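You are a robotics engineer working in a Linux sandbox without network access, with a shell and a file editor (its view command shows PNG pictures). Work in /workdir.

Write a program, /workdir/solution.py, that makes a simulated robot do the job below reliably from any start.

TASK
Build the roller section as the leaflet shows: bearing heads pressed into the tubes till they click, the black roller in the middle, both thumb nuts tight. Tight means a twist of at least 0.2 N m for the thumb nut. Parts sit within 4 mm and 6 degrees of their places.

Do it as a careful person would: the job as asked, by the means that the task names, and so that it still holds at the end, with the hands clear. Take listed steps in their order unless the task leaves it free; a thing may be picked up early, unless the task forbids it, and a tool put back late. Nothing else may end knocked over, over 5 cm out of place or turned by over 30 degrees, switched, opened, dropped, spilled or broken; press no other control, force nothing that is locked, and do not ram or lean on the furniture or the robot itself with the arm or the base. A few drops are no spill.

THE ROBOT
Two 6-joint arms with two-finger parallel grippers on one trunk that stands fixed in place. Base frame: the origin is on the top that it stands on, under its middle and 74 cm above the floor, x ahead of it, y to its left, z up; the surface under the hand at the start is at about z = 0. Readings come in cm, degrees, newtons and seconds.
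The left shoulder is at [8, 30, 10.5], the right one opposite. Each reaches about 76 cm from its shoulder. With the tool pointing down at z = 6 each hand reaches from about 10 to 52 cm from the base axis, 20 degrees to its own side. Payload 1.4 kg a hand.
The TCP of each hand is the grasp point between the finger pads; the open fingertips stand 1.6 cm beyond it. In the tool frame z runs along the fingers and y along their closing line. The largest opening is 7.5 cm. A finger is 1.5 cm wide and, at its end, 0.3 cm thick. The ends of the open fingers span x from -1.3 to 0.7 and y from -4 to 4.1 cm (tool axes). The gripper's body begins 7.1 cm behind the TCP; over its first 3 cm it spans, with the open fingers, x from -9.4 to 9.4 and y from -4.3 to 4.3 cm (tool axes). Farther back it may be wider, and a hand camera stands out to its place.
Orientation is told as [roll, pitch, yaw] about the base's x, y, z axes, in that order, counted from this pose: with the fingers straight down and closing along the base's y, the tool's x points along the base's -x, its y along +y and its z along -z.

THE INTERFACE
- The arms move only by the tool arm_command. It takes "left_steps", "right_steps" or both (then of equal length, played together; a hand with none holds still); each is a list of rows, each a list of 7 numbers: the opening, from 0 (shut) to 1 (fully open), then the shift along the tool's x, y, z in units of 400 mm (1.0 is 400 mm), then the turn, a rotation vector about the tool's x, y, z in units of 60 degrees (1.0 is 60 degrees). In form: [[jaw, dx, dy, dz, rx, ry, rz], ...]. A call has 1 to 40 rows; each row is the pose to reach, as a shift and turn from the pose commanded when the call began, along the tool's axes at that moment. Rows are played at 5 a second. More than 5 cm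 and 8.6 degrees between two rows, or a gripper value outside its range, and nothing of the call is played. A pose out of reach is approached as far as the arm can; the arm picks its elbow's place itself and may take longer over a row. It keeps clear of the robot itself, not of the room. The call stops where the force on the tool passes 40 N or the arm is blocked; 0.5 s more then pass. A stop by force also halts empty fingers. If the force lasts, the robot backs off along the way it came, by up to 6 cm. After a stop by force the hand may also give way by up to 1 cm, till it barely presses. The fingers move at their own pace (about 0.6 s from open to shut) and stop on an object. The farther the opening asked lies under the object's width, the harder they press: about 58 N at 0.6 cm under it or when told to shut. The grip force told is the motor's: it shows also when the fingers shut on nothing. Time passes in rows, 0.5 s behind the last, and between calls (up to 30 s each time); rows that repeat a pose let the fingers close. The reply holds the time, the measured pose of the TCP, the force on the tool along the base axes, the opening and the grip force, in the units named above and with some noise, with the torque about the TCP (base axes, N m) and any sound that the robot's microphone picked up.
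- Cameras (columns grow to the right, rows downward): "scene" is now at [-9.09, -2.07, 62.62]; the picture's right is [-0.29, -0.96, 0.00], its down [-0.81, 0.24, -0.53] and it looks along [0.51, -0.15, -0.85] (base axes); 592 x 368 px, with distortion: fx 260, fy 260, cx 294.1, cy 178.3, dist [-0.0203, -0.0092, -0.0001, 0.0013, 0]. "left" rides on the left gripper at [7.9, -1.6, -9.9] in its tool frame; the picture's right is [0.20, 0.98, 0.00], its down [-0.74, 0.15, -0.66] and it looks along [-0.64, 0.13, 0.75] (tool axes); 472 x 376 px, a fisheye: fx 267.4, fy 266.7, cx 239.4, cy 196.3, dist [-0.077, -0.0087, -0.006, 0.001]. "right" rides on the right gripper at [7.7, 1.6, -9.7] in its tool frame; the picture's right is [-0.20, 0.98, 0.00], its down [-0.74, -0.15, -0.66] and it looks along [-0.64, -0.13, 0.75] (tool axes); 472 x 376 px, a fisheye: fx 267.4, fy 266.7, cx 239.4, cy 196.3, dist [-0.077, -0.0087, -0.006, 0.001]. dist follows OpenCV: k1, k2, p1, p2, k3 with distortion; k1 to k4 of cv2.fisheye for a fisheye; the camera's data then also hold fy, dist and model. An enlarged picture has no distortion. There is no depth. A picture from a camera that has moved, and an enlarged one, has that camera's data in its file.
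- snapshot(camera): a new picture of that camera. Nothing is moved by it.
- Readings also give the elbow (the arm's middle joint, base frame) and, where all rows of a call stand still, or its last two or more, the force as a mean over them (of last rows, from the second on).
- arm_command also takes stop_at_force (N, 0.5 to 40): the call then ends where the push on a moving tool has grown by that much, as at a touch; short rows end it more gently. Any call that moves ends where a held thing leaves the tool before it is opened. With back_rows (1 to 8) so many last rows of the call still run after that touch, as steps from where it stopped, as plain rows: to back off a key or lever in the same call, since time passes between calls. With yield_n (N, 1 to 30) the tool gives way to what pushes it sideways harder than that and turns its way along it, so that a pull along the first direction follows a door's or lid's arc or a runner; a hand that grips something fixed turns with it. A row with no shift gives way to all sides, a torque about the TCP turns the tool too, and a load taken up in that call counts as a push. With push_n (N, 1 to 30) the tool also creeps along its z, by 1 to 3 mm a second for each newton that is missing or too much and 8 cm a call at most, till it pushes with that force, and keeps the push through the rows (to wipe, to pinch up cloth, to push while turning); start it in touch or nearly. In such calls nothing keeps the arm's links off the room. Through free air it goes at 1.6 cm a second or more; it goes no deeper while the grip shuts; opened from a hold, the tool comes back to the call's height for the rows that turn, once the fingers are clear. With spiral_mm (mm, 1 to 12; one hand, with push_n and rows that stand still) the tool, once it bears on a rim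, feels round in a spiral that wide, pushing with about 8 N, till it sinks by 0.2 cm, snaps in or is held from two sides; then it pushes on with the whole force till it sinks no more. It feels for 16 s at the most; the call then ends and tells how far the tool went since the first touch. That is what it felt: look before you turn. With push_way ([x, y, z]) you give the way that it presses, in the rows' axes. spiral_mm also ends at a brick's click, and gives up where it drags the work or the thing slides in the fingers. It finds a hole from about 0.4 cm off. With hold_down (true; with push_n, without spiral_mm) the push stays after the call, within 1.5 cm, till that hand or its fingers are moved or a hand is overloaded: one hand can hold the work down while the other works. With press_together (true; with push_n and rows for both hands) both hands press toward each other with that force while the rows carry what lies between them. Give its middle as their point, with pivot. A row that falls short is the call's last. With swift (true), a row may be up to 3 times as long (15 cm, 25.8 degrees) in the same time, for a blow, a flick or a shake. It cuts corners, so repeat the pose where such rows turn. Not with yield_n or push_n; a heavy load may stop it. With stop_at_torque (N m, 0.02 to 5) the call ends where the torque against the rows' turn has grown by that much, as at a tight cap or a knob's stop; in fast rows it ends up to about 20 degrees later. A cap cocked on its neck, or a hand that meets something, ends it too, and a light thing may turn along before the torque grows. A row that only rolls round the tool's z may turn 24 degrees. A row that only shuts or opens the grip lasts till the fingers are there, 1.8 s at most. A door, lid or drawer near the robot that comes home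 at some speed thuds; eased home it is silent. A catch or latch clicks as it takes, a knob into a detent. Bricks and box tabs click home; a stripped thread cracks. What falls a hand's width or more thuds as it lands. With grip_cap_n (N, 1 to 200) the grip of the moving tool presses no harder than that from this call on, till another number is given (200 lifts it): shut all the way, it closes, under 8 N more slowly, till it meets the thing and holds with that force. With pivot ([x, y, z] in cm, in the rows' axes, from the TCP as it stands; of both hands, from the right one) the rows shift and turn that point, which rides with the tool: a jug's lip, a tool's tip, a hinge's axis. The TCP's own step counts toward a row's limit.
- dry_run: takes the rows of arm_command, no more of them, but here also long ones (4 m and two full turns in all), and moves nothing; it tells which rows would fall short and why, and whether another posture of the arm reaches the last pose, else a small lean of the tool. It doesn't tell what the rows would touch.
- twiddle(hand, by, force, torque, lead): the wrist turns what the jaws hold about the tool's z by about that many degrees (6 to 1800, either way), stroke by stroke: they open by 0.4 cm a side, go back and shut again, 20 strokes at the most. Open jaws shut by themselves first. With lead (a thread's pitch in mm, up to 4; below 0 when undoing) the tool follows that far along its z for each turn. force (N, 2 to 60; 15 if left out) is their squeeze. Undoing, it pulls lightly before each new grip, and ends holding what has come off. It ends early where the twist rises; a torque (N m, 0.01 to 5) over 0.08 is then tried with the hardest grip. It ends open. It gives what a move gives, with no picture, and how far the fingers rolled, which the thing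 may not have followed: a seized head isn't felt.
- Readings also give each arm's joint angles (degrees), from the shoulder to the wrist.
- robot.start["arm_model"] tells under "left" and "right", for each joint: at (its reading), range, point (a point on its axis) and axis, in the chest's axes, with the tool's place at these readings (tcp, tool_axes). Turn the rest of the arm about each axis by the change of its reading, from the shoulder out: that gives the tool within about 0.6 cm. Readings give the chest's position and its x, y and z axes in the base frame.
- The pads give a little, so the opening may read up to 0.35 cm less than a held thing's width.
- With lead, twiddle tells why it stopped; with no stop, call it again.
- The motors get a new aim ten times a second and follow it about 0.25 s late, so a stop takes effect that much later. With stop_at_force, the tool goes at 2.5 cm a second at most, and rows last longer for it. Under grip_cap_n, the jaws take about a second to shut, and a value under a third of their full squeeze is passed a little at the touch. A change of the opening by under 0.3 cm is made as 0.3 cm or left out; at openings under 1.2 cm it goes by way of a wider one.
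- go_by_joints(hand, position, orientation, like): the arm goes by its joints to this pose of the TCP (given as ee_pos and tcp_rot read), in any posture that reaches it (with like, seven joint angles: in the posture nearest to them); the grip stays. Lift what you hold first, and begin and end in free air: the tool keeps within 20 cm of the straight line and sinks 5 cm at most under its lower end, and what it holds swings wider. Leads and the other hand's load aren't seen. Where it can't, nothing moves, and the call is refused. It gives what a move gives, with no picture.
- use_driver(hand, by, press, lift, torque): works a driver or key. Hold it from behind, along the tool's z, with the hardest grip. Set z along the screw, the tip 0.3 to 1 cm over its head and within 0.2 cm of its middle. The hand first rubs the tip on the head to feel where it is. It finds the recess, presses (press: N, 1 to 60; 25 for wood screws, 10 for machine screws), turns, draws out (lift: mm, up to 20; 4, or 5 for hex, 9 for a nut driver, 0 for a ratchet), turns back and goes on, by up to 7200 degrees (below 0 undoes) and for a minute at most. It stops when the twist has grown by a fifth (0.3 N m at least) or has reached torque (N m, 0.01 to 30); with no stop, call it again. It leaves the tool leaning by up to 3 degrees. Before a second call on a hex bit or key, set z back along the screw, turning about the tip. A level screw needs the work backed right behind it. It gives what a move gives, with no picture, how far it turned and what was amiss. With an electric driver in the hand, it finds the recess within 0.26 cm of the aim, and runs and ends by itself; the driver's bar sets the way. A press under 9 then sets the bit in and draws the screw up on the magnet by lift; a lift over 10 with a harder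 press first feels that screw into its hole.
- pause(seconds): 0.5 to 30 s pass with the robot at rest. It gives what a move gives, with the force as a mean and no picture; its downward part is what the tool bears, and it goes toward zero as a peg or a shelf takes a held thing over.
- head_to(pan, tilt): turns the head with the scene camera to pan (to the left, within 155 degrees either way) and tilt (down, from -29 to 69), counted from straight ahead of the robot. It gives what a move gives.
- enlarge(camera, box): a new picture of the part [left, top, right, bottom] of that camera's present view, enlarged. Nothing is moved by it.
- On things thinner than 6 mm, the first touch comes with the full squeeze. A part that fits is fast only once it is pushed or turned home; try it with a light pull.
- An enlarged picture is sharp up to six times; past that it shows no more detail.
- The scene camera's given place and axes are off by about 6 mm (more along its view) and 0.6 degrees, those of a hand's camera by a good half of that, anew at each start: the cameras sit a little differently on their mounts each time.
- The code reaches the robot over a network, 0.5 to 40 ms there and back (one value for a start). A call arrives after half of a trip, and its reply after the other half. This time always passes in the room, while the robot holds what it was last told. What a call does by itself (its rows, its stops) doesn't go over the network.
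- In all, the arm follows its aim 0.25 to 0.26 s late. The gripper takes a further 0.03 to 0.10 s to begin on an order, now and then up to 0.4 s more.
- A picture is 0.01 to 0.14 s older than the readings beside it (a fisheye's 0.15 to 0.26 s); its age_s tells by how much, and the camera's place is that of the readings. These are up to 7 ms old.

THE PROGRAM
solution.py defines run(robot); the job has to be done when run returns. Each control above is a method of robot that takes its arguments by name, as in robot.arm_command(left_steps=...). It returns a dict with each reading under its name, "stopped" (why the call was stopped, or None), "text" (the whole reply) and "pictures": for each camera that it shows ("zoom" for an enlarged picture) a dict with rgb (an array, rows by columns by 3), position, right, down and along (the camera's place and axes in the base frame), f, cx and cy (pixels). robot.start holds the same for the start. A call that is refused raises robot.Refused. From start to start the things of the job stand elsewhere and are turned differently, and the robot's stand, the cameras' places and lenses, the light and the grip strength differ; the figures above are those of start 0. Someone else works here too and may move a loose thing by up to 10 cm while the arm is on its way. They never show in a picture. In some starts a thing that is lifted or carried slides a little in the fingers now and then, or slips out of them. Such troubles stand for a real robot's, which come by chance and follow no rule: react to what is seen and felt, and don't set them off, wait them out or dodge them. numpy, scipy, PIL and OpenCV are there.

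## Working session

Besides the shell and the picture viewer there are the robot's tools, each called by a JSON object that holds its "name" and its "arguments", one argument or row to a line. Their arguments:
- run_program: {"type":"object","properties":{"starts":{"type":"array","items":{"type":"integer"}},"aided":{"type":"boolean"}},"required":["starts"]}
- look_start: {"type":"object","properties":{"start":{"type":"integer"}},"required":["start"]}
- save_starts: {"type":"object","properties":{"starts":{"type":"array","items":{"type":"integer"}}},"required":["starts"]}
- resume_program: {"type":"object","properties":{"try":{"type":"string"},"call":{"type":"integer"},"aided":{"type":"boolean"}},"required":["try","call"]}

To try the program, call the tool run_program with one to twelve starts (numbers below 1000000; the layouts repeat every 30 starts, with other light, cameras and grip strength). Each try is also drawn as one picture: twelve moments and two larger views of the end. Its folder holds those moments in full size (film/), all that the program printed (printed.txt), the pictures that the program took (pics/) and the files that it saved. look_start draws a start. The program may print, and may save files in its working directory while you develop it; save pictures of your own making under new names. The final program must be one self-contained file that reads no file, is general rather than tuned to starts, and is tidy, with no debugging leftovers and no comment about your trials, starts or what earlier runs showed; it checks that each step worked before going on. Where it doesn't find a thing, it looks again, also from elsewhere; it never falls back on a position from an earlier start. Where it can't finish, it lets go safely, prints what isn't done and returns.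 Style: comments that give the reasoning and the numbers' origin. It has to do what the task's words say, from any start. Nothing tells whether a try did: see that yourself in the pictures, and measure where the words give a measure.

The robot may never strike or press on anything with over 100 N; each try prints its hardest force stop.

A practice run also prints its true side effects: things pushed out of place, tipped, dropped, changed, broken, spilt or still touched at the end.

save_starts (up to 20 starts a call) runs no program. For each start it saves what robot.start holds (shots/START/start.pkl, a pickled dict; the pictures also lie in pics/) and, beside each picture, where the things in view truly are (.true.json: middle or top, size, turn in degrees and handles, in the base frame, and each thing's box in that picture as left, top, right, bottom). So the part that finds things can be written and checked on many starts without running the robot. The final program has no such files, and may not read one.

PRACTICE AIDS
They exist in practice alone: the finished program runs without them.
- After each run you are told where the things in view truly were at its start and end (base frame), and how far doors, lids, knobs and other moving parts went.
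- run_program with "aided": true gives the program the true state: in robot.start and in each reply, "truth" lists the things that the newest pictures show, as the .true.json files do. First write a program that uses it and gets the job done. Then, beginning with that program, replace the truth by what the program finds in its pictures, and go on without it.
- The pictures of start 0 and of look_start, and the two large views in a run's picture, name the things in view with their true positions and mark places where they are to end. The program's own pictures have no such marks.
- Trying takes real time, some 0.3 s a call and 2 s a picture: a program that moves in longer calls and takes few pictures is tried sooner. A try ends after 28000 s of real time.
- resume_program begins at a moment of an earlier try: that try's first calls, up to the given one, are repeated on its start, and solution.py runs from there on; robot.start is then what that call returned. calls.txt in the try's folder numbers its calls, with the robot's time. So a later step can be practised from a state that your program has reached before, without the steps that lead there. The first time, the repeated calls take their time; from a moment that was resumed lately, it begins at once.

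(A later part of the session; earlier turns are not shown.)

```bash
cd /workdir; d=$(ls -d runs/* | tail -1); cut -c1-200 $d/out.txt
```

```text
ramp 4 4 1 [-0.48 -0.54  0.9  -0.46 -0.83 -0.79]
ramp -4 4 1 [ 0.52  0.96 -0.8   0.44  0.67  0.81]
ramp 4 8 3 [-0.38 -0.84  1.   -0.46 -0.63 -0.49]
ramp -4 8 3 [ 0.42  0.76 -0.6   0.54  0.67  0.61]
ramp 3 1 1 [-0.68 -0.84  1.1  -0.66 -0.83 -0.89]
ramp -3 1 1 [ 0.62  0.86 -0.8   0.64  0.77  0.71]
ramp 3 1 4 [-0.48 -0.64  1.   -0.66 -0.63 -0.79]
ramp -3 1 4 [ 0.52  0.76 -0.7   0.44  0.67  0.71]
0 0 e [ 0.22  0.03 -0.01 -0.28  0.08  0.35] lag [ 0.2   0.92 -0.84  0.83 -0.68 -1.05] tcp [-0.11 -0.12 -0.01]
0 1 e [-0.28  0.02 -0.06  0.11 -0.29 -0.2 ] lag [-0.14 -0.02  0.06  0.44 -0.31 -0.5 ] tcp [ 0.02  0.06 -0.02]
0 2 e [ 0.12  0.03 -0.13  0.11 -0.11 -0.02] lag [ 0.3  -0.03  0.98 -0.66  0.71  0.72] tcp [ 0.01 -0.08 -0.05]
0 3 e [-0.22 -0.06  0.04 -0.08 -0.09 -0.06] lag [-0.2   0.06  0.81 -0.47  0.69  0.06] tcp [-0.02  0.07 -0.01]
1 0 e [ 0.22  0.26  0.06 -0.12 -0.05  0.02] lag [ 0.2   0.69  0.79 -0.43 -0.55  0.68] tcp [-0.04 -0.12  0.12]
1 1 e [-0.11 -0.35 -0.23  0.17  0.03 -0.04] lag [-0.31 -0.6   0.23  0.38 -0.03  0.04] tcp [ 0.02  0.06 -0.24]
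1 2 e [ 0.23  0.05 -0.01 -0.05 -0.02  0.02] lag [ 0.19  0.9   0.86 -0.5   0.02 -0.02] tcp [-0.01 -0.11  0.01]
1 3 e [-0.21  0.05 -0.1   0.04 -0.06 -0.11] lag [-0.21 -0.05  0.1  -0.04  0.06  0.11] tcp [-0.03  0.07 -0.03]
2 0 e [-0.06 -0.17 -0.14  0.26  0.04  0.16] lag [-0.36 -0.78 -0.71  0.29 -0.64 -0.86] tcp [ 0.05  0.04 -0.13]
2 1 e [ 0.05 -0.07  0.13 -0.33  0.09 -0.23] lag [-0.05  1.02  0.72 -0.22 -0.09 -0.47] tcp [-0.09  0.01  0.02]
2 2 e [ 0.06  0.3  -0.08  0.11 -0.07  0.1 ] lag [-0.06  0.65 -0.77  0.44 -0.53  0.6 ] tcp [ 0.   -0.05  0.08]
2 3 e [-0.26 -0.16 -0.15 -0.16  0.08 -0.06] lag [-0.16 -0.79  1.   -0.39  0.52 -0.64] tcp [-0.14  0.12 -0.14]
3 0 e [0.23 0.16 0.11 0.01 0.11 0.17] lag [ 0.19  0.79  0.74  0.54  0.49 -0.87] tcp [ 0.04 -0.08  0.12]
3 1 e [-0.23 -0.25 -0.11  0.11 -0.3  -0.22] lag [-0.19 -0.7  -0.74 -0.11 -0.3  -0.48] tcp [ 0.03  0.03 -0.14]
3 2 e [ 0.17  0.17  0.14  0.02 -0.1  -0.08] lag [ 0.25  0.78  0.71 -0.57  0.7   0.78] tcp [ 0.06 -0.09  0.14]
3 3 e [-0.16 -0.12 -0.29  0.21  0.26  0.23] lag [-0.26 -0.83 -0.56 -0.21  0.34  0.47] tcp [-0.03  0.12 -0.18]
4 0 e [ 0.16 -0.1   0.03 -0.22 -0.12 -0.02] lag [ 0.26 -0.85 -0.88 -0.33  0.72  0.72] tcp [-0.06 -0.11 -0.02]
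4 1 e [-0.19  0.19  0.12 -0.05  0.08 -0.16] lag [-0.23  0.76 -0.12  0.6   0.52  0.16] tcp [-0.01  0.12  0.13]
4 2 e [ 0.25  0.02 -0.2   0.1  -0.13  0.07] lag [ 0.17 -0.97 -0.65 -0.1  -0.47  0.63] tcp [-0.02 -0.15 -0.08]
4 3 e [-0.09 -0.05 -0.01 -0.19  0.07 -0.07] lag [-0.33  0.05  0.86 -0.36  0.53 -0.63] tcp [-0.1   0.05 -0.02]
5 0 e [ 0.14  0.3  -0.43 -0.01 -0.02  0.06] lag [ 0.28  0.65 -0.42 -0.54 -0.58 -0.76] tcp [-0.19 -0.1  -0.07]
5 1 e [-0.24 -0.27 -0.14  0.17  0.06 -0.22] lag [-0.18 -0.68  0.99 -0.17 -0.06 -0.48] tcp [ 0.    0.13 -0.16]
5 2 e [ 0.29 -0.22  0.2  -0.2   0.03  0.31] lag [ 0.13  1.17  0.65 -0.35 -0.03  0.39] tcp [ 0.02 -0.13  0.01]
5 3 e [-0.1   0.29 -0.23  0.01  0.03  0.03] lag [-0.32  0.66 -0.62  0.54 -0.03 -0.73] tcp [-0.11  0.03  0.01]
6 0 e [ 0.1  -0.05  0.1  -0.26 -0.04 -0.09] lag [-0.52  1.   -0.95  0.81 -0.56 -0.61] tcp [-0.06 -0.06  0.02]
6 1 e [ 0.12 -0.07 -0.24  0.05  0.12  0.13] lag [-0.54  0.07 -0.61  0.5  -0.12  0.57] tcp [-0.08 -0.04 -0.14]
6 2 e [-0.12 -0.08  0.14  0.01 -0.13 -0.19] lag [-0.3   1.03  0.71 -0.01 -0.47 -0.51] tcp [0.06 0.04 0.03]
6 3 e [ 0.29  0.41 -0.51  0.03  0.08  0.11] lag [ 0.13  0.54 -0.34 -0.03  0.52  0.59] tcp [-0.2  -0.15 -0.08]
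7 0 e [ 0.11 -0.1   0.27 -0.34  0.11  0.2 ] lag [-0.53  1.05  0.58  0.89  0.49  0.5 ] tcp [-0.02 -0.04  0.08]
7 1 e [-0.07  0.31 -0.26 -0.04 -0.06  0.03] lag [-0.35  0.64 -0.59  0.59 -0.54 -0.73] tcp [-0.13 -0.03 -0.  ]
7 2 e [ 0.32 -0.28 -0.15  0.16  0.13  0.2 ] lag [ 0.1  -0.67  1.   -0.16  0.47 -0.2 ] tcp [ 0.05 -0.11 -0.17]
7 3 e [-0.02  0.17  0.19 -0.25 -0.09 -0.01] lag [-0.4   0.78  0.66 -0.3  -0.51 -0.69] tcp [-0.03 -0.03  0.15]
dither [ 0.29 -0.15 -0.18  0.21  0.11  0.37] [ 0.02 -0.13 -0.15]
dither [ 0.16 -0.17  0.34 -0.31  0.08  0.16] [ 0.05 -0.03  0.1 ]
dither [ 0.16 -0.11  0.03 -0.04 -0.01  0.35] [-0.01 -0.11 -0.02]
dither [-0.12 -0.06  0.11 -0.38 -0.14 -0.01] [-0.09  0.02  0.02]
dither [-0.11 -0.16 -0.06 -0.19 -0.05 -0.1 ] [-0.12 -0.   -0.13]
```

```bash
cd /workdir; ls; ls dev tmp runs; cat dev/kin.py dev/cam.py dev/base1.py
```

```text
dev
pics
runs
shots
solution.py
start0
tmp
dev:
base0.py
base1.py
cam.py
e1.py
e2.py
e3.py
e4.py
e5.py
e6.py
kin.py

runs:
002_start1
003_start0
004_start0
005_start0
006_start0
007_start0
007_start11
007_start5
008_start0
009_start0
009_start5
010_start0

tmp:
a1.py
a2.py
a3.py
a4.py
a5.py
a6.py
a7.py
cal0.py
lib.py
m.png
m2.png
mont.py
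pnp.pkl
pnp2.pkl
tr.py
import numpy as np, pickle
from scipy.spatial.transform import Rotation as Rot
R0=np.diag([-1.,1,-1])
def rpy(r,p,y): return Rot.from_euler('xyz',[r,p,y],degrees=True).as_matrix()@R0
def torpy(R): return Rot.from_matrix(R@R0.T).as_euler('xyz',degrees=True)
def rv(R): return Rot.from_matrix(R).as_rotvec(degrees=True)
def rm(v): return Rot.from_rotvec(np.array(v,float),degrees=True).as_matrix()
np.set_printoptions(precision=2,suppress=True,linewidth=200)
I6=[0,1,3,4,5,6]
class Kin:
    def __init__(s,start,h):
        m=start['arm_model'][h]; c=np.array(start['chest position'])
        s.q0=np.array(m['at'])[I6]; s.rng=np.array(m['range'])[I6]
        s.pt=np.array(m['point'])[I6]+c; a=np.array(m['axis'])[I6]; s.ax=a/np.linalg.norm(a,axis=1)[:,None]
        s.tcp=np.array(m['tcp'])+c; s.R=Rot.from_matrix(np.array(m['tool_axes']).T).as_matrix()
    def fk(s,q,full=False):
        R=np.eye(3); t=np.zeros(3); P=[];A=[];Rs=[]
        for i in range(6):
            P.append(R@s.pt[i]+t); A.append(R@s.ax[i])
            Ri=rm(s.ax[i]*(q[i]-s.q0[i])); t=t+R@(s.pt[i]-Ri@s.pt[i]); R=R@Ri; Rs.append((R,t))
        p=R@s.tcp+t
        if full: return p,R@s.R,np.array(P),np.array(A),Rs
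        return p,R@s.R
    def jac(s,q):
        p,R,P,A,_=s.fk(q,True)
        return np.vstack([np.cross(A,p-P).T,A.T])
    def ik(s,p,R,q):
        q=np.array(q,float)
        for i in range(60):
            p1,R1=s.fk(q); e=np.r_[p-p1,np.radians(rv(R@R1.T))*15]
            if np.linalg.norm(e)<1e-3: break
            J=s.jac(q); J[3:]*=15
            d=np.degrees(np.linalg.solve(J.T@J+0.3*np.eye(6),J.T@e)); d*=min(1,20/np.abs(d).max())
            q=np.clip(q+d,s.rng[:,0],s.rng[:,1])
        return q,np.linalg.norm(e)
import cv2
class Cam:
    def __init__(s,p):
        s.rgb=p['rgb']; s.p=np.array(p['position'],float)
        s.R=Rot.from_matrix(np.array([p['right'],p['down'],p['along']],float).T).as_matrix()
        s.f=np.array([p['f'],p.get('fy',p['f'])]); s.c=np.array([p['cx'],p['cy']]); s.model=p.get('model'); s.k=p.get('dist')
    def pix(s,X):
        if s.model=='fisheye':
            r=np.hypot(X[...,0],X[...,1])+1e-9; t=np.arctan2(r,X[...,2]); k=s.k; t2=t*t
            xy=X[...,:2]*(t*(1+t2*(k[0]+t2*(k[1]+t2*(k[2]+t2*k[3]))))/r)[...,None]
        else:
            xy=X[...,:2]/np.maximum(X[...,2:],1e-3)
            if s.model:
                k=s.k; x,y=xy[...,0],xy[...,1]; r2=np.minimum(x*x+y*y,4); g=1+r2*(k[0]+r2*(k[1]+r2*k[4]))
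                xy=np.stack([x*g+2*k[2]*x*y+k[3]*(r2+2*x*x),y*g+k[2]*(r2+2*y*y)+2*k[3]*x*y],-1)
        return xy*s.f+s.c
    def proj(s,P): return s.pix((np.asarray(P,float)-s.p)@s.R)
    def cray(s,uv):
        xy=(np.asarray(uv,float)-s.c)/s.f
        if s.model=='fisheye':
            r=np.linalg.norm(xy,axis=-1)+1e-9; t=r.copy(); k=s.k
            for _ in range(12):
                t2=t*t; t=r/(1+t2*(k[0]+t2*(k[1]+t2*(k[2]+t2*k[3]))))
                t=np.minimum(t,1.5)
            return np.concatenate([xy*(np.sin(t)/r)[...,None],np.cos(t)[...,None]],-1)
        u=xy.copy(); one=np.ones(u.shape[:-1]+(1,))
        if s.model:
            for _ in range(6): u=u+xy-(s.pix(np.concatenate([u,one],-1))-s.c)/s.f
        d=np.concatenate([u,one],-1); return d/np.linalg.norm(d,axis=-1,keepdims=True)
    def ray(s,uv): return s.cray(uv)@s.R.T
    def onz(s,uv,z):
        d=s.ray(uv); return s.p+d*((z-s.p[2])/d[...,2])[...,None]
import time
class Arm:
    def __init__(s,b,h):
        s.b=b; s.h=h; s.K=Kin(b.r,h); s.jaw=min(1,b.r[h+'_grip_width']/7.5); s.cmd=s.read()
    def read(s): r=s.b.r; return np.array(r[s.h+'_ee_pos']),rpy(*r[s.h+'_tcp_rot'])
    def q(s): return np.array(s.b.r[s.h+'_joint angles'])[I6]
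    def sync(s,p=None,R=None,like=None):
        if p is None: p,R=s.read()
        k={} if like is None else {'like':[float(x) for x in np.insert(like,2,0)]}
        r=s.b.call('go_by_joints',hand=s.h,position=[float(x) for x in p],orientation=[float(x) for x in torpy(R)],**k)
        s.cmd=(np.array(p,float),R); return r
    def rows(s,way,v=3.,w=6.,hold=0):
        out=[]; p0,R0_=s.cmd
        for p,R in way:
            p=np.array(p,float); d=rv(R0_.T@R); n=int(max(1,np.ceil(np.linalg.norm(p-p0)/v),np.ceil(np.linalg.norm(d)/w)))
            out+=[(p0+(p-p0)*i/n,R0_@rm(d*i/n)) for i in range(1,n+1)]; p0,R0_=p,R
        return out+[out[-1]]*hold
    def play(s,poses,**k):
        for i in range(0,len(poses),40):
            pc,Rc=s.cmd; part=poses[i:i+40]
            r=s.b.call('arm_command',**{s.h+'_steps':[[float(x) for x in (s.jaw,*(Rc.T@(p-pc)/40),*(rv(Rc.T@R)/60))] for p,R in part]},**k)
            s.cmd=part[-1]
            if r['stopped'] or 'as far as the arm can' in r['text'] or k:
                if r['stopped'] or 'as far as' in r['text']: print('  !!',r['stopped'],[l for l in r['text'].split('\n') if 'as far as the arm' in l])
                s.guess(); break
        return r
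    def guess(s):
        r=s.b.r; q=s.q(); J=s.K.jac(q); J[:3]/=100
        tau=J.T@np.r_[r.get(s.h+'_mean force',r[s.h+'_contact_force']),r[s.h+'_moment']]
        s.cmd=s.K.fk(q-np.degrees(tau/KP))
    def go(s,p,R=None,jaw=None,v=3.,w=6.,hold=0,**k):
        if jaw is not None: s.jaw=jaw
        return s.play(s.rows([(p,s.cmd[1] if R is None else R)],v,w,hold),**k)
    def rel(s,d,**k): return s.go(s.cmd[0]+np.array(d,float),**k)
    def show(s,tag=''):
        r=s.b.r; h=s.h; qc,_=s.K.ik(*s.cmd,s.q())
        print(f"{tag} t={r['time_s']} {h[0]} p={r[h+'_ee_pos']} rot={r[h+'_tcp_rot']} F={r.get(h+'_mean force',r[h+'_contact_force'])} w={r[h+'_grip_width']} gf={r[h+'_finger_force']} q={s.q()} dq={s.q()-qc}",*[l for l in r['text'].split('\n') if not l.startswith(('left','right','time_s','chest','head pan'))])
KP=np.array([80,80,80,10,10,10.])
class B:
    def __init__(s,robot):
        s.robot=robot; s.r=robot.start; s.log=[('start',{},robot.start)]
        s.L=Arm(s,'left'); s.R=Arm(s,'right')
    def call(s,name,**k):
        r=getattr(s.robot,name)(**k)
        if 'left_ee_pos' in r: s.r=r
        s.log.append((name,k,dict(r,_read={a:b for a,b in s.r.items() if a!='pictures'},_cmd={'left':s.L.cmd,'right':s.R.cmd})))
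        return r
    def save(s): pickle.dump(s.log,open('log.pkl','wb'))
def zoomat(b,camera,cam,P,half):
    u,v=cam.proj(P); ar=0.63 if camera=='scene' else 1
    H,W=cam.rgb.shape[:2]
    box=[int(max(0,u-half)),int(max(0,v-half*ar)),int(min(W,u+half)),int(min(H,v+half*ar))]
    return Cam(b.call('enlarge',camera=camera,box=box)['pictures']['zoom'])
def snap(b,camera): return Cam(b.call('snapshot',camera=camera)['pictures'][camera])
import sys
_out=open('out.txt','w')
def print(*a): _out.write(' '.join(str(x) for x in a)+'\n'); _out.flush()
```

View /workdir/start0/pics/000_scene.png

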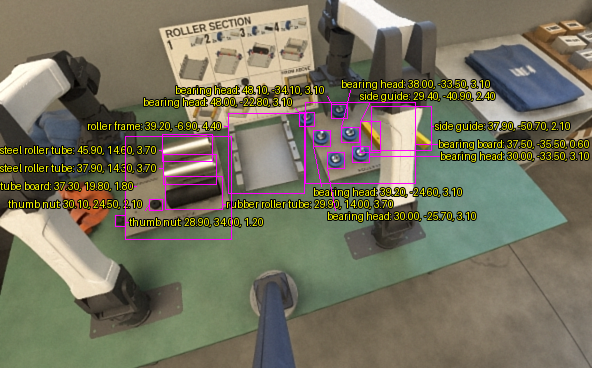

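```bash
cd /workdir; ls runs/009_start0/pics | head -50; ls runs/008_start0/pics; ls runs/002_start1/pics runs/003_start0/pics; ls runs/010_start0 runs/010_start0/pics; cat runs/010_start0/out.txt | head -30; cat dev/e6.py; cat shots/0/pics/000_scene.true.json | head -80
```

```text
000_left.json
000_left.png
000_right.json
000_right.png
000_scene.json
000_scene.png
007_scene.json
007_scene.png
008_zoom.json
008_zoom.png
009_zoom.json
009_zoom.png
010_zoom.json
010_zoom.png
011_zoom.json
011_zoom.png
012_zoom.json
012_zoom.png
014_left.json
014_left.png
015_zoom.json
015_zoom.png
016_zoom.json
016_zoom.png
018_left.json
018_left.png
019_zoom.json
019_zoom.png
020_zoom.json
020_zoom.png
022_left.json
022_left.png
023_zoom.json
023_zoom.png
024_zoom.json
024_zoom.png
027_left.json
027_left.png
028_zoom.json
028_zoom.png
029_zoom.json
029_zoom.png
032_right.json
032_right.png
033_zoom.json
033_zoom.png
034_zoom.json
034_zoom.png
036_right.json
036_right.png
000_left.json
000_left.png
000_right.json
000_right.png
000_scene.json
000_scene.png
004_scene.json
004_scene.png
006_zoom.json
006_zoom.png
008_zoom.json
008_zoom.png
010_zoom.json
010_zoom.png
014_right.json
014_right.png
015_zoom.json
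015_zoom.png
016_zoom.json
016_zoom.png
020_right.json
020_right.png
021_zoom.json
021_zoom.png
022_zoom.json
022_zoom.png
023_zoom.json
023_zoom.png
024_zoom.json
024_zoom.png
026_zoom.json
026_zoom.png
027_zoom.json
027_zoom.png
028_zoom.json
028_zoom.png
031_right.json
031_right.png
032_zoom.json
032_zoom.png
033_zoom.json
033_zoom.png
034_zoom.json
034_zoom.png
035_zoom.json
035_zoom.png
036_zoom.json
036_zoom.png
041_right.json
041_right.png
042_zoom.json
042_zoom.png
043_zoom.json
043_zoom.png
runs/002_start1/pics:
000_left.json
000_left.png
000_right.json
000_right.png
000_scene.json
000_scene.png

runs/003_start0/pics:
000_left.json
000_left.png
000_right.json
000_right.png
000_scene.json
000_scene.png
002_scene.json
002_scene.png
003_zoom.json
003_zoom.png
004_zoom.json
004_zoom.png
005_zoom.json
005_zoom.png
006_zoom.json
006_zoom.png
007_zoom.json
007_zoom.png
runs/010_start0:
calls.txt
film
film.png
out.txt
pics
printed.txt
solution.py

runs/010_start0/pics:
000_left.json
000_left.png
000_right.json
000_right.png
000_scene.json
000_scene.png
ramp 4 4 1 [-0.48 -0.54  0.9  -0.46 -0.83 -0.79]
ramp -4 4 1 [ 0.52  0.96 -0.8   0.44  0.67  0.81]
ramp 4 8 3 [-0.38 -0.84  1.   -0.46 -0.63 -0.49]
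ramp -4 8 3 [ 0.42  0.76 -0.6   0.54  0.67  0.61]
ramp 3 1 1 [-0.68 -0.84  1.1  -0.66 -0.83 -0.89]
ramp -3 1 1 [ 0.62  0.86 -0.8   0.64  0.77  0.71]
ramp 3 1 4 [-0.48 -0.64  1.   -0.66 -0.63 -0.79]
ramp -3 1 4 [ 0.52  0.76 -0.7   0.44  0.67  0.71]
0 0 e [ 0.22  0.03 -0.01 -0.28  0.08  0.35] lag [ 0.2   0.92 -0.84  0.83 -0.68 -1.05] tcp [-0.11 -0.12 -0.01]
0 1 e [-0.28  0.02 -0.06  0.11 -0.29 -0.2 ] lag [-0.14 -0.02  0.06  0.44 -0.31 -0.5 ] tcp [ 0.02  0.06 -0.02]
0 2 e [ 0.12  0.03 -0.13  0.11 -0.11 -0.02] lag [ 0.3  -0.03  0.98 -0.66  0.71  0.72] tcp [ 0.01 -0.08 -0.05]
0 3 e [-0.22 -0.06  0.04 -0.08 -0.09 -0.06] lag [-0.2   0.06  0.81 -0.47  0.69  0.06] tcp [-0.02  0.07 -0.01]
1 0 e [ 0.22  0.26  0.06 -0.12 -0.05  0.02] lag [ 0.2   0.69  0.79 -0.43 -0.55  0.68] tcp [-0.04 -0.12  0.12]
1 1 e [-0.11 -0.35 -0.23  0.17  0.03 -0.04] lag [-0.31 -0.6   0.23  0.38 -0.03  0.04] tcp [ 0.02  0.06 -0.24]
1 2 e [ 0.23  0.05 -0.01 -0.05 -0.02  0.02] lag [ 0.19  0.9   0.86 -0.5   0.02 -0.02] tcp [-0.01 -0.11  0.01]
1 3 e [-0.21  0.05 -0.1   0.04 -0.06 -0.11] lag [-0.21 -0.05  0.1  -0.04  0.06  0.11] tcp [-0.03  0.07 -0.03]
2 0 e [-0.06 -0.17 -0.14  0.26  0.04  0.16] lag [-0.36 -0.78 -0.71  0.29 -0.64 -0.86] tcp [ 0.05  0.04 -0.13]
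2 1 e [ 0.05 -0.07  0.13 -0.33  0.09 -0.23] lag [-0.05  1.02  0.72 -0.22 -0.09 -0.47] tcp [-0.09  0.01  0.02]
2 2 e [ 0.06  0.3  -0.08  0.11 -0.07  0.1 ] lag [-0.06  0.65 -0.77  0.44 -0.53  0.6 ] tcp [ 0.   -0.05  0.08]
2 3 e [-0.26 -0.16 -0.15 -0.16  0.08 -0.06] lag [-0.16 -0.79  1.   -0.39  0.52 -0.64] tcp [-0.14  0.12 -0.14]
3 0 e [0.23 0.16 0.11 0.01 0.11 0.17] lag [ 0.19  0.79  0.74  0.54  0.49 -0.87] tcp [ 0.04 -0.08  0.12]
3 1 e [-0.23 -0.25 -0.11  0.11 -0.3  -0.22] lag [-0.19 -0.7  -0.74 -0.11 -0.3  -0.48] tcp [ 0.03  0.03 -0.14]
3 2 e [ 0.17  0.17  0.14  0.02 -0.1  -0.08] lag [ 0.25  0.78  0.71 -0.57  0.7   0.78] tcp [ 0.06 -0.09  0.14]
3 3 e [-0.16 -0.12 -0.29  0.21  0.26  0.23] lag [-0.26 -0.83 -0.56 -0.21  0.34  0.47] tcp [-0.03  0.12 -0.18]
4 0 e [ 0.16 -0.1   0.03 -0.22 -0.12 -0.02] lag [ 0.26 -0.85 -0.88 -0.33  0.72  0.72] tcp [-0.06 -0.11 -0.02]
4 1 e [-0.19  0.19  0.12 -0.05  0.08 -0.16] lag [-0.23  0.76 -0.12  0.6   0.52  0.16] tcp [-0.01  0.12  0.13]
4 2 e [ 0.25  0.02 -0.2   0.1  -0.13  0.07] lag [ 0.17 -0.97 -0.65 -0.1  -0.47  0.63] tcp [-0.02 -0.15 -0.08]
4 3 e [-0.09 -0.05 -0.01 -0.19  0.07 -0.07] lag [-0.33  0.05  0.86 -0.36  0.53 -0.63] tcp [-0.1   0.05 -0.02]
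5 0 e [ 0.14  0.3  -0.43 -0.01 -0.02  0.06] lag [ 0.28  0.65 -0.42 -0.54 -0.58 -0.76] tcp [-0.19 -0.1  -0.07]
5 1 e [-0.24 -0.27 -0.14  0.17  0.06 -0.22] lag [-0.18 -0.68  0.99 -0.17 -0.06 -0.48] tcp [ 0.    0.13 -0.16]
def run(robot):
    b=B(robot); a=b.R
    a.sync(np.array([30,-25,14.]),rpy(0,-15,0))
    rng=np.random.default_rng(2)
    qc,_=a.K.ik(*a.cmd,a.q()); q0=qc.copy()
    # slow ramps to measure the lag at rest
    for amp,n,hold in ((4,4,1),(-4,4,1),(4,8,3),(-4,8,3),(3,1,1),(-3,1,1),(3,1,4),(-3,1,4)):
        q1=qc+amp*np.array([1,1,-1,1,1,1])*(.6 if n==1 else 1)
        a.play([a.K.fk(qc+(q1-qc)*i/n) for i in list(range(1,n+1))+[n]*hold]); qc=q1
        print('ramp',amp,n,hold,a.q()-qc)
    DB=np.array([.42,.95,.85,.55,.6,.7])
    for t in range(8):
        qt=q0+rng.uniform(-4,4,6); q=a.q(); s=np.sign(qt-q); q1=qt+DB*s; n=5
        a.play([a.K.fk(qc+(q1-qc)*i/n) for i in list(range(1,n+1))+[n]]); qc=q1
        pt,Rt=a.K.fk(qt)
        for it in range(4):
            q=a.K.ik(*a.read(),a.q())[0]; e=qt-q
            print(t,it,'e',e,'lag',q-qc,'tcp',a.read()[0]-pt)
            q1=np.where(abs(e)>.06,qt+DB*np.sign(e),qt)
            a.play([a.K.fk((q1+qc)/2),a.K.fk(q1),a.K.fk(q1)]); qc=q1
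    for t in range(5):
        qt=q0+rng.uniform(-4,4,6); n=4; pt,Rt=a.K.fk(qt)
        a.play([a.K.fk(qc+(qt-qc)*i/n) for i in range(1,n+1)]+[a.K.fk(qt+DB*m) for m in (1.8,1.8,-1.6,-1.6,1.4,1.4,-1.2,-1.2,1.,1.,-.8,-.8,.5,0)]); qc=qt
        print('dither',qt-a.q(),a.read()[0]-pt)
{"time_s": 0.0, "things": [{"name": "roller frame", "centre": [39.2, -6.9, 4.4], "size": [18.0, 22.5, 8.7], "yaw": -92.0, "tilt": 0, "foot_top_z": [0.0, 8.7], "box": [228, 113, 304, 193]}, {"name": "steel roller tube", "centre": [45.9, 14.6, 3.7], "size": [5.0, 5.0, 13.0], "yaw": 2.0, "tilt": 90, "foot_top_z": [1.0, 6.4], "box": [162, 134, 212, 161]}, {"name": "rubber roller tube", "centre": [29.9, 14.0, 3.7], "size": [5.0, 5.0, 13.0], "yaw": 2.0, "tilt": 90, "foot_top_z": [1.0, 6.4], "box": [165, 176, 222, 209]}, {"name": "steel roller tube", "centre": [37.9, 14.3, 3.7], "size": [5.0, 5.0, 13.0], "yaw": 2.0, "tilt": 90, "foot_top_z": [1.0, 6.4], "box": [163, 154, 216, 184]}, {"name": "side guide", "centre": [29.4, -40.9, 2.4], "size": [1.8, 22.5, 2.4], "yaw": 98.0, "tilt": 0, "foot_top_z": [1.2, 3.6], "box": [360, 121, 380, 152]}, {"name": "side guide", "centre": [37.9, -50.7, 2.1], "size": [1.8, 22.5, 2.4], "yaw": 113.0, "tilt": 10, "foot_top_z": [0.0, 4.2], "box": [371, 106, 431, 150]}, {"name": "bearing head", "centre": [48.0, -22.8, 3.1], "size": [5.0, 5.0, 3.8], "yaw": -136.0, "tilt": 0, "foot_top_z": [1.2, 5.1], "box": [299, 112, 314, 126]}, {"name": "bearing head", "centre": [48.1, -34.1, 3.1], "size": [5.0, 5.0, 3.8], "yaw": -168.0, "tilt": 0, "foot_top_z": [1.2, 5.1], "box": [331, 104, 347, 118]}, {"name": "bearing head", "centre": [39.2, -24.6, 3.1], "size": [5.0, 5.0, 3.8], "yaw": -107.0, "tilt": 0, "foot_top_z": [1.2, 5.1], "box": [313, 130, 330, 146]}, {"name": "bearing head", "centre":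 [38.0, -33.5, 3.1], "size": [5.0, 5.0, 3.8], "yaw": 90.0, "tilt": 0, "foot_top_z": [1.2, 5.1], "box": [341, 127, 359, 142]}, {"name": "bearing head", "centre": [30.0, -25.7, 3.1], "size": [5.0, 5.0, 3.8], "yaw": 90.0, "tilt": 0, "foot_top_z": [1.2, 5.1], "box": [327, 152, 344, 168]}, {"name": "bearing head", "centre": [30.0, -33.5, 3.1], "size": [5.0, 5.0, 3.8], "yaw": 90.0, "tilt": 0, "foot_top_z": [1.2, 5.1], "box": [352, 146, 369, 162]}, {"name": "thumb nut", "centre": [28.9, 34.0, 1.2], "size": [2.7, 2.7, 1.8], "yaw": -170.0, "tilt": 57, "foot_top_z": [-0.7, 3.1], "box": [115, 215, 125, 226]}, {"name": "thumb nut", "centre": [30.1, 24.5, 2.1], "size": [2.7, 2.7, 1.8], "yaw": 92.0, "tilt": 0, "foot_top_z": [1.2, 3.0], "box": [149, 199, 162, 210]}, {"name": "bearing board", "centre": [37.5, -35.5, 0.6], "size": [27.0, 26.0, 1.2], "yaw": -90.0, "tilt": 0, "foot_top_z": [0.0, 1.2], "box": [305, 102, 415, 183]}, {"name": "tube board", "centre": [37.3, 19.8, 1.8], "size": [27.0, 26.0, 3.6], "yaw": -88.0, "tilt": 0, "foot_top_z": [0.0, 3.6], "box": [125, 136, 231, 239]}]}
```

```bash
cd /workdir; cat tmp/mont.py; python tmp/mont.py tmp/m.png 2 1 runs/003_start0/pics/00{3,4,5,6,7}_zoom.png runs/009_start0/pics/007_scene.png; python tmp/mont.py tmp/m2.png 3 1 runs/009_start0/pics/0{08,09,10,11,12}_zoom.png
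```

```text
import sys,cv2,numpy as np
def mont(files,out,cols=3,scale=1.0):
    ims=[cv2.imread(f) for f in files]
    h=max(i.shape[0] for i in ims); w=max(i.shape[1] for i in ims)
    rows=(len(ims)+cols-1)//cols
    M=np.zeros((rows*h,cols*w,3),np.uint8)
    for k,(i,f) in enumerate(zip(ims,files)):
        i=i.copy()
        cv2.putText(i,f[-28:],(3,12),0,0.4,(0,255,255),1)
        M[k//cols*h:k//cols*h+i.shape[0],k%cols*w:k%cols*w+i.shape[1]]=i
    if scale!=1: M=cv2.resize(M,None,fx=scale,fy=scale,interpolation=cv2.INTER_AREA if scale<1 else cv2.INTER_CUBIC)
    cv2.imwrite(out,M)
if __name__=='__main__':
    mont(sys.argv[4:],sys.argv[1],int(sys.argv[2]),float(sys.argv[3]))
```

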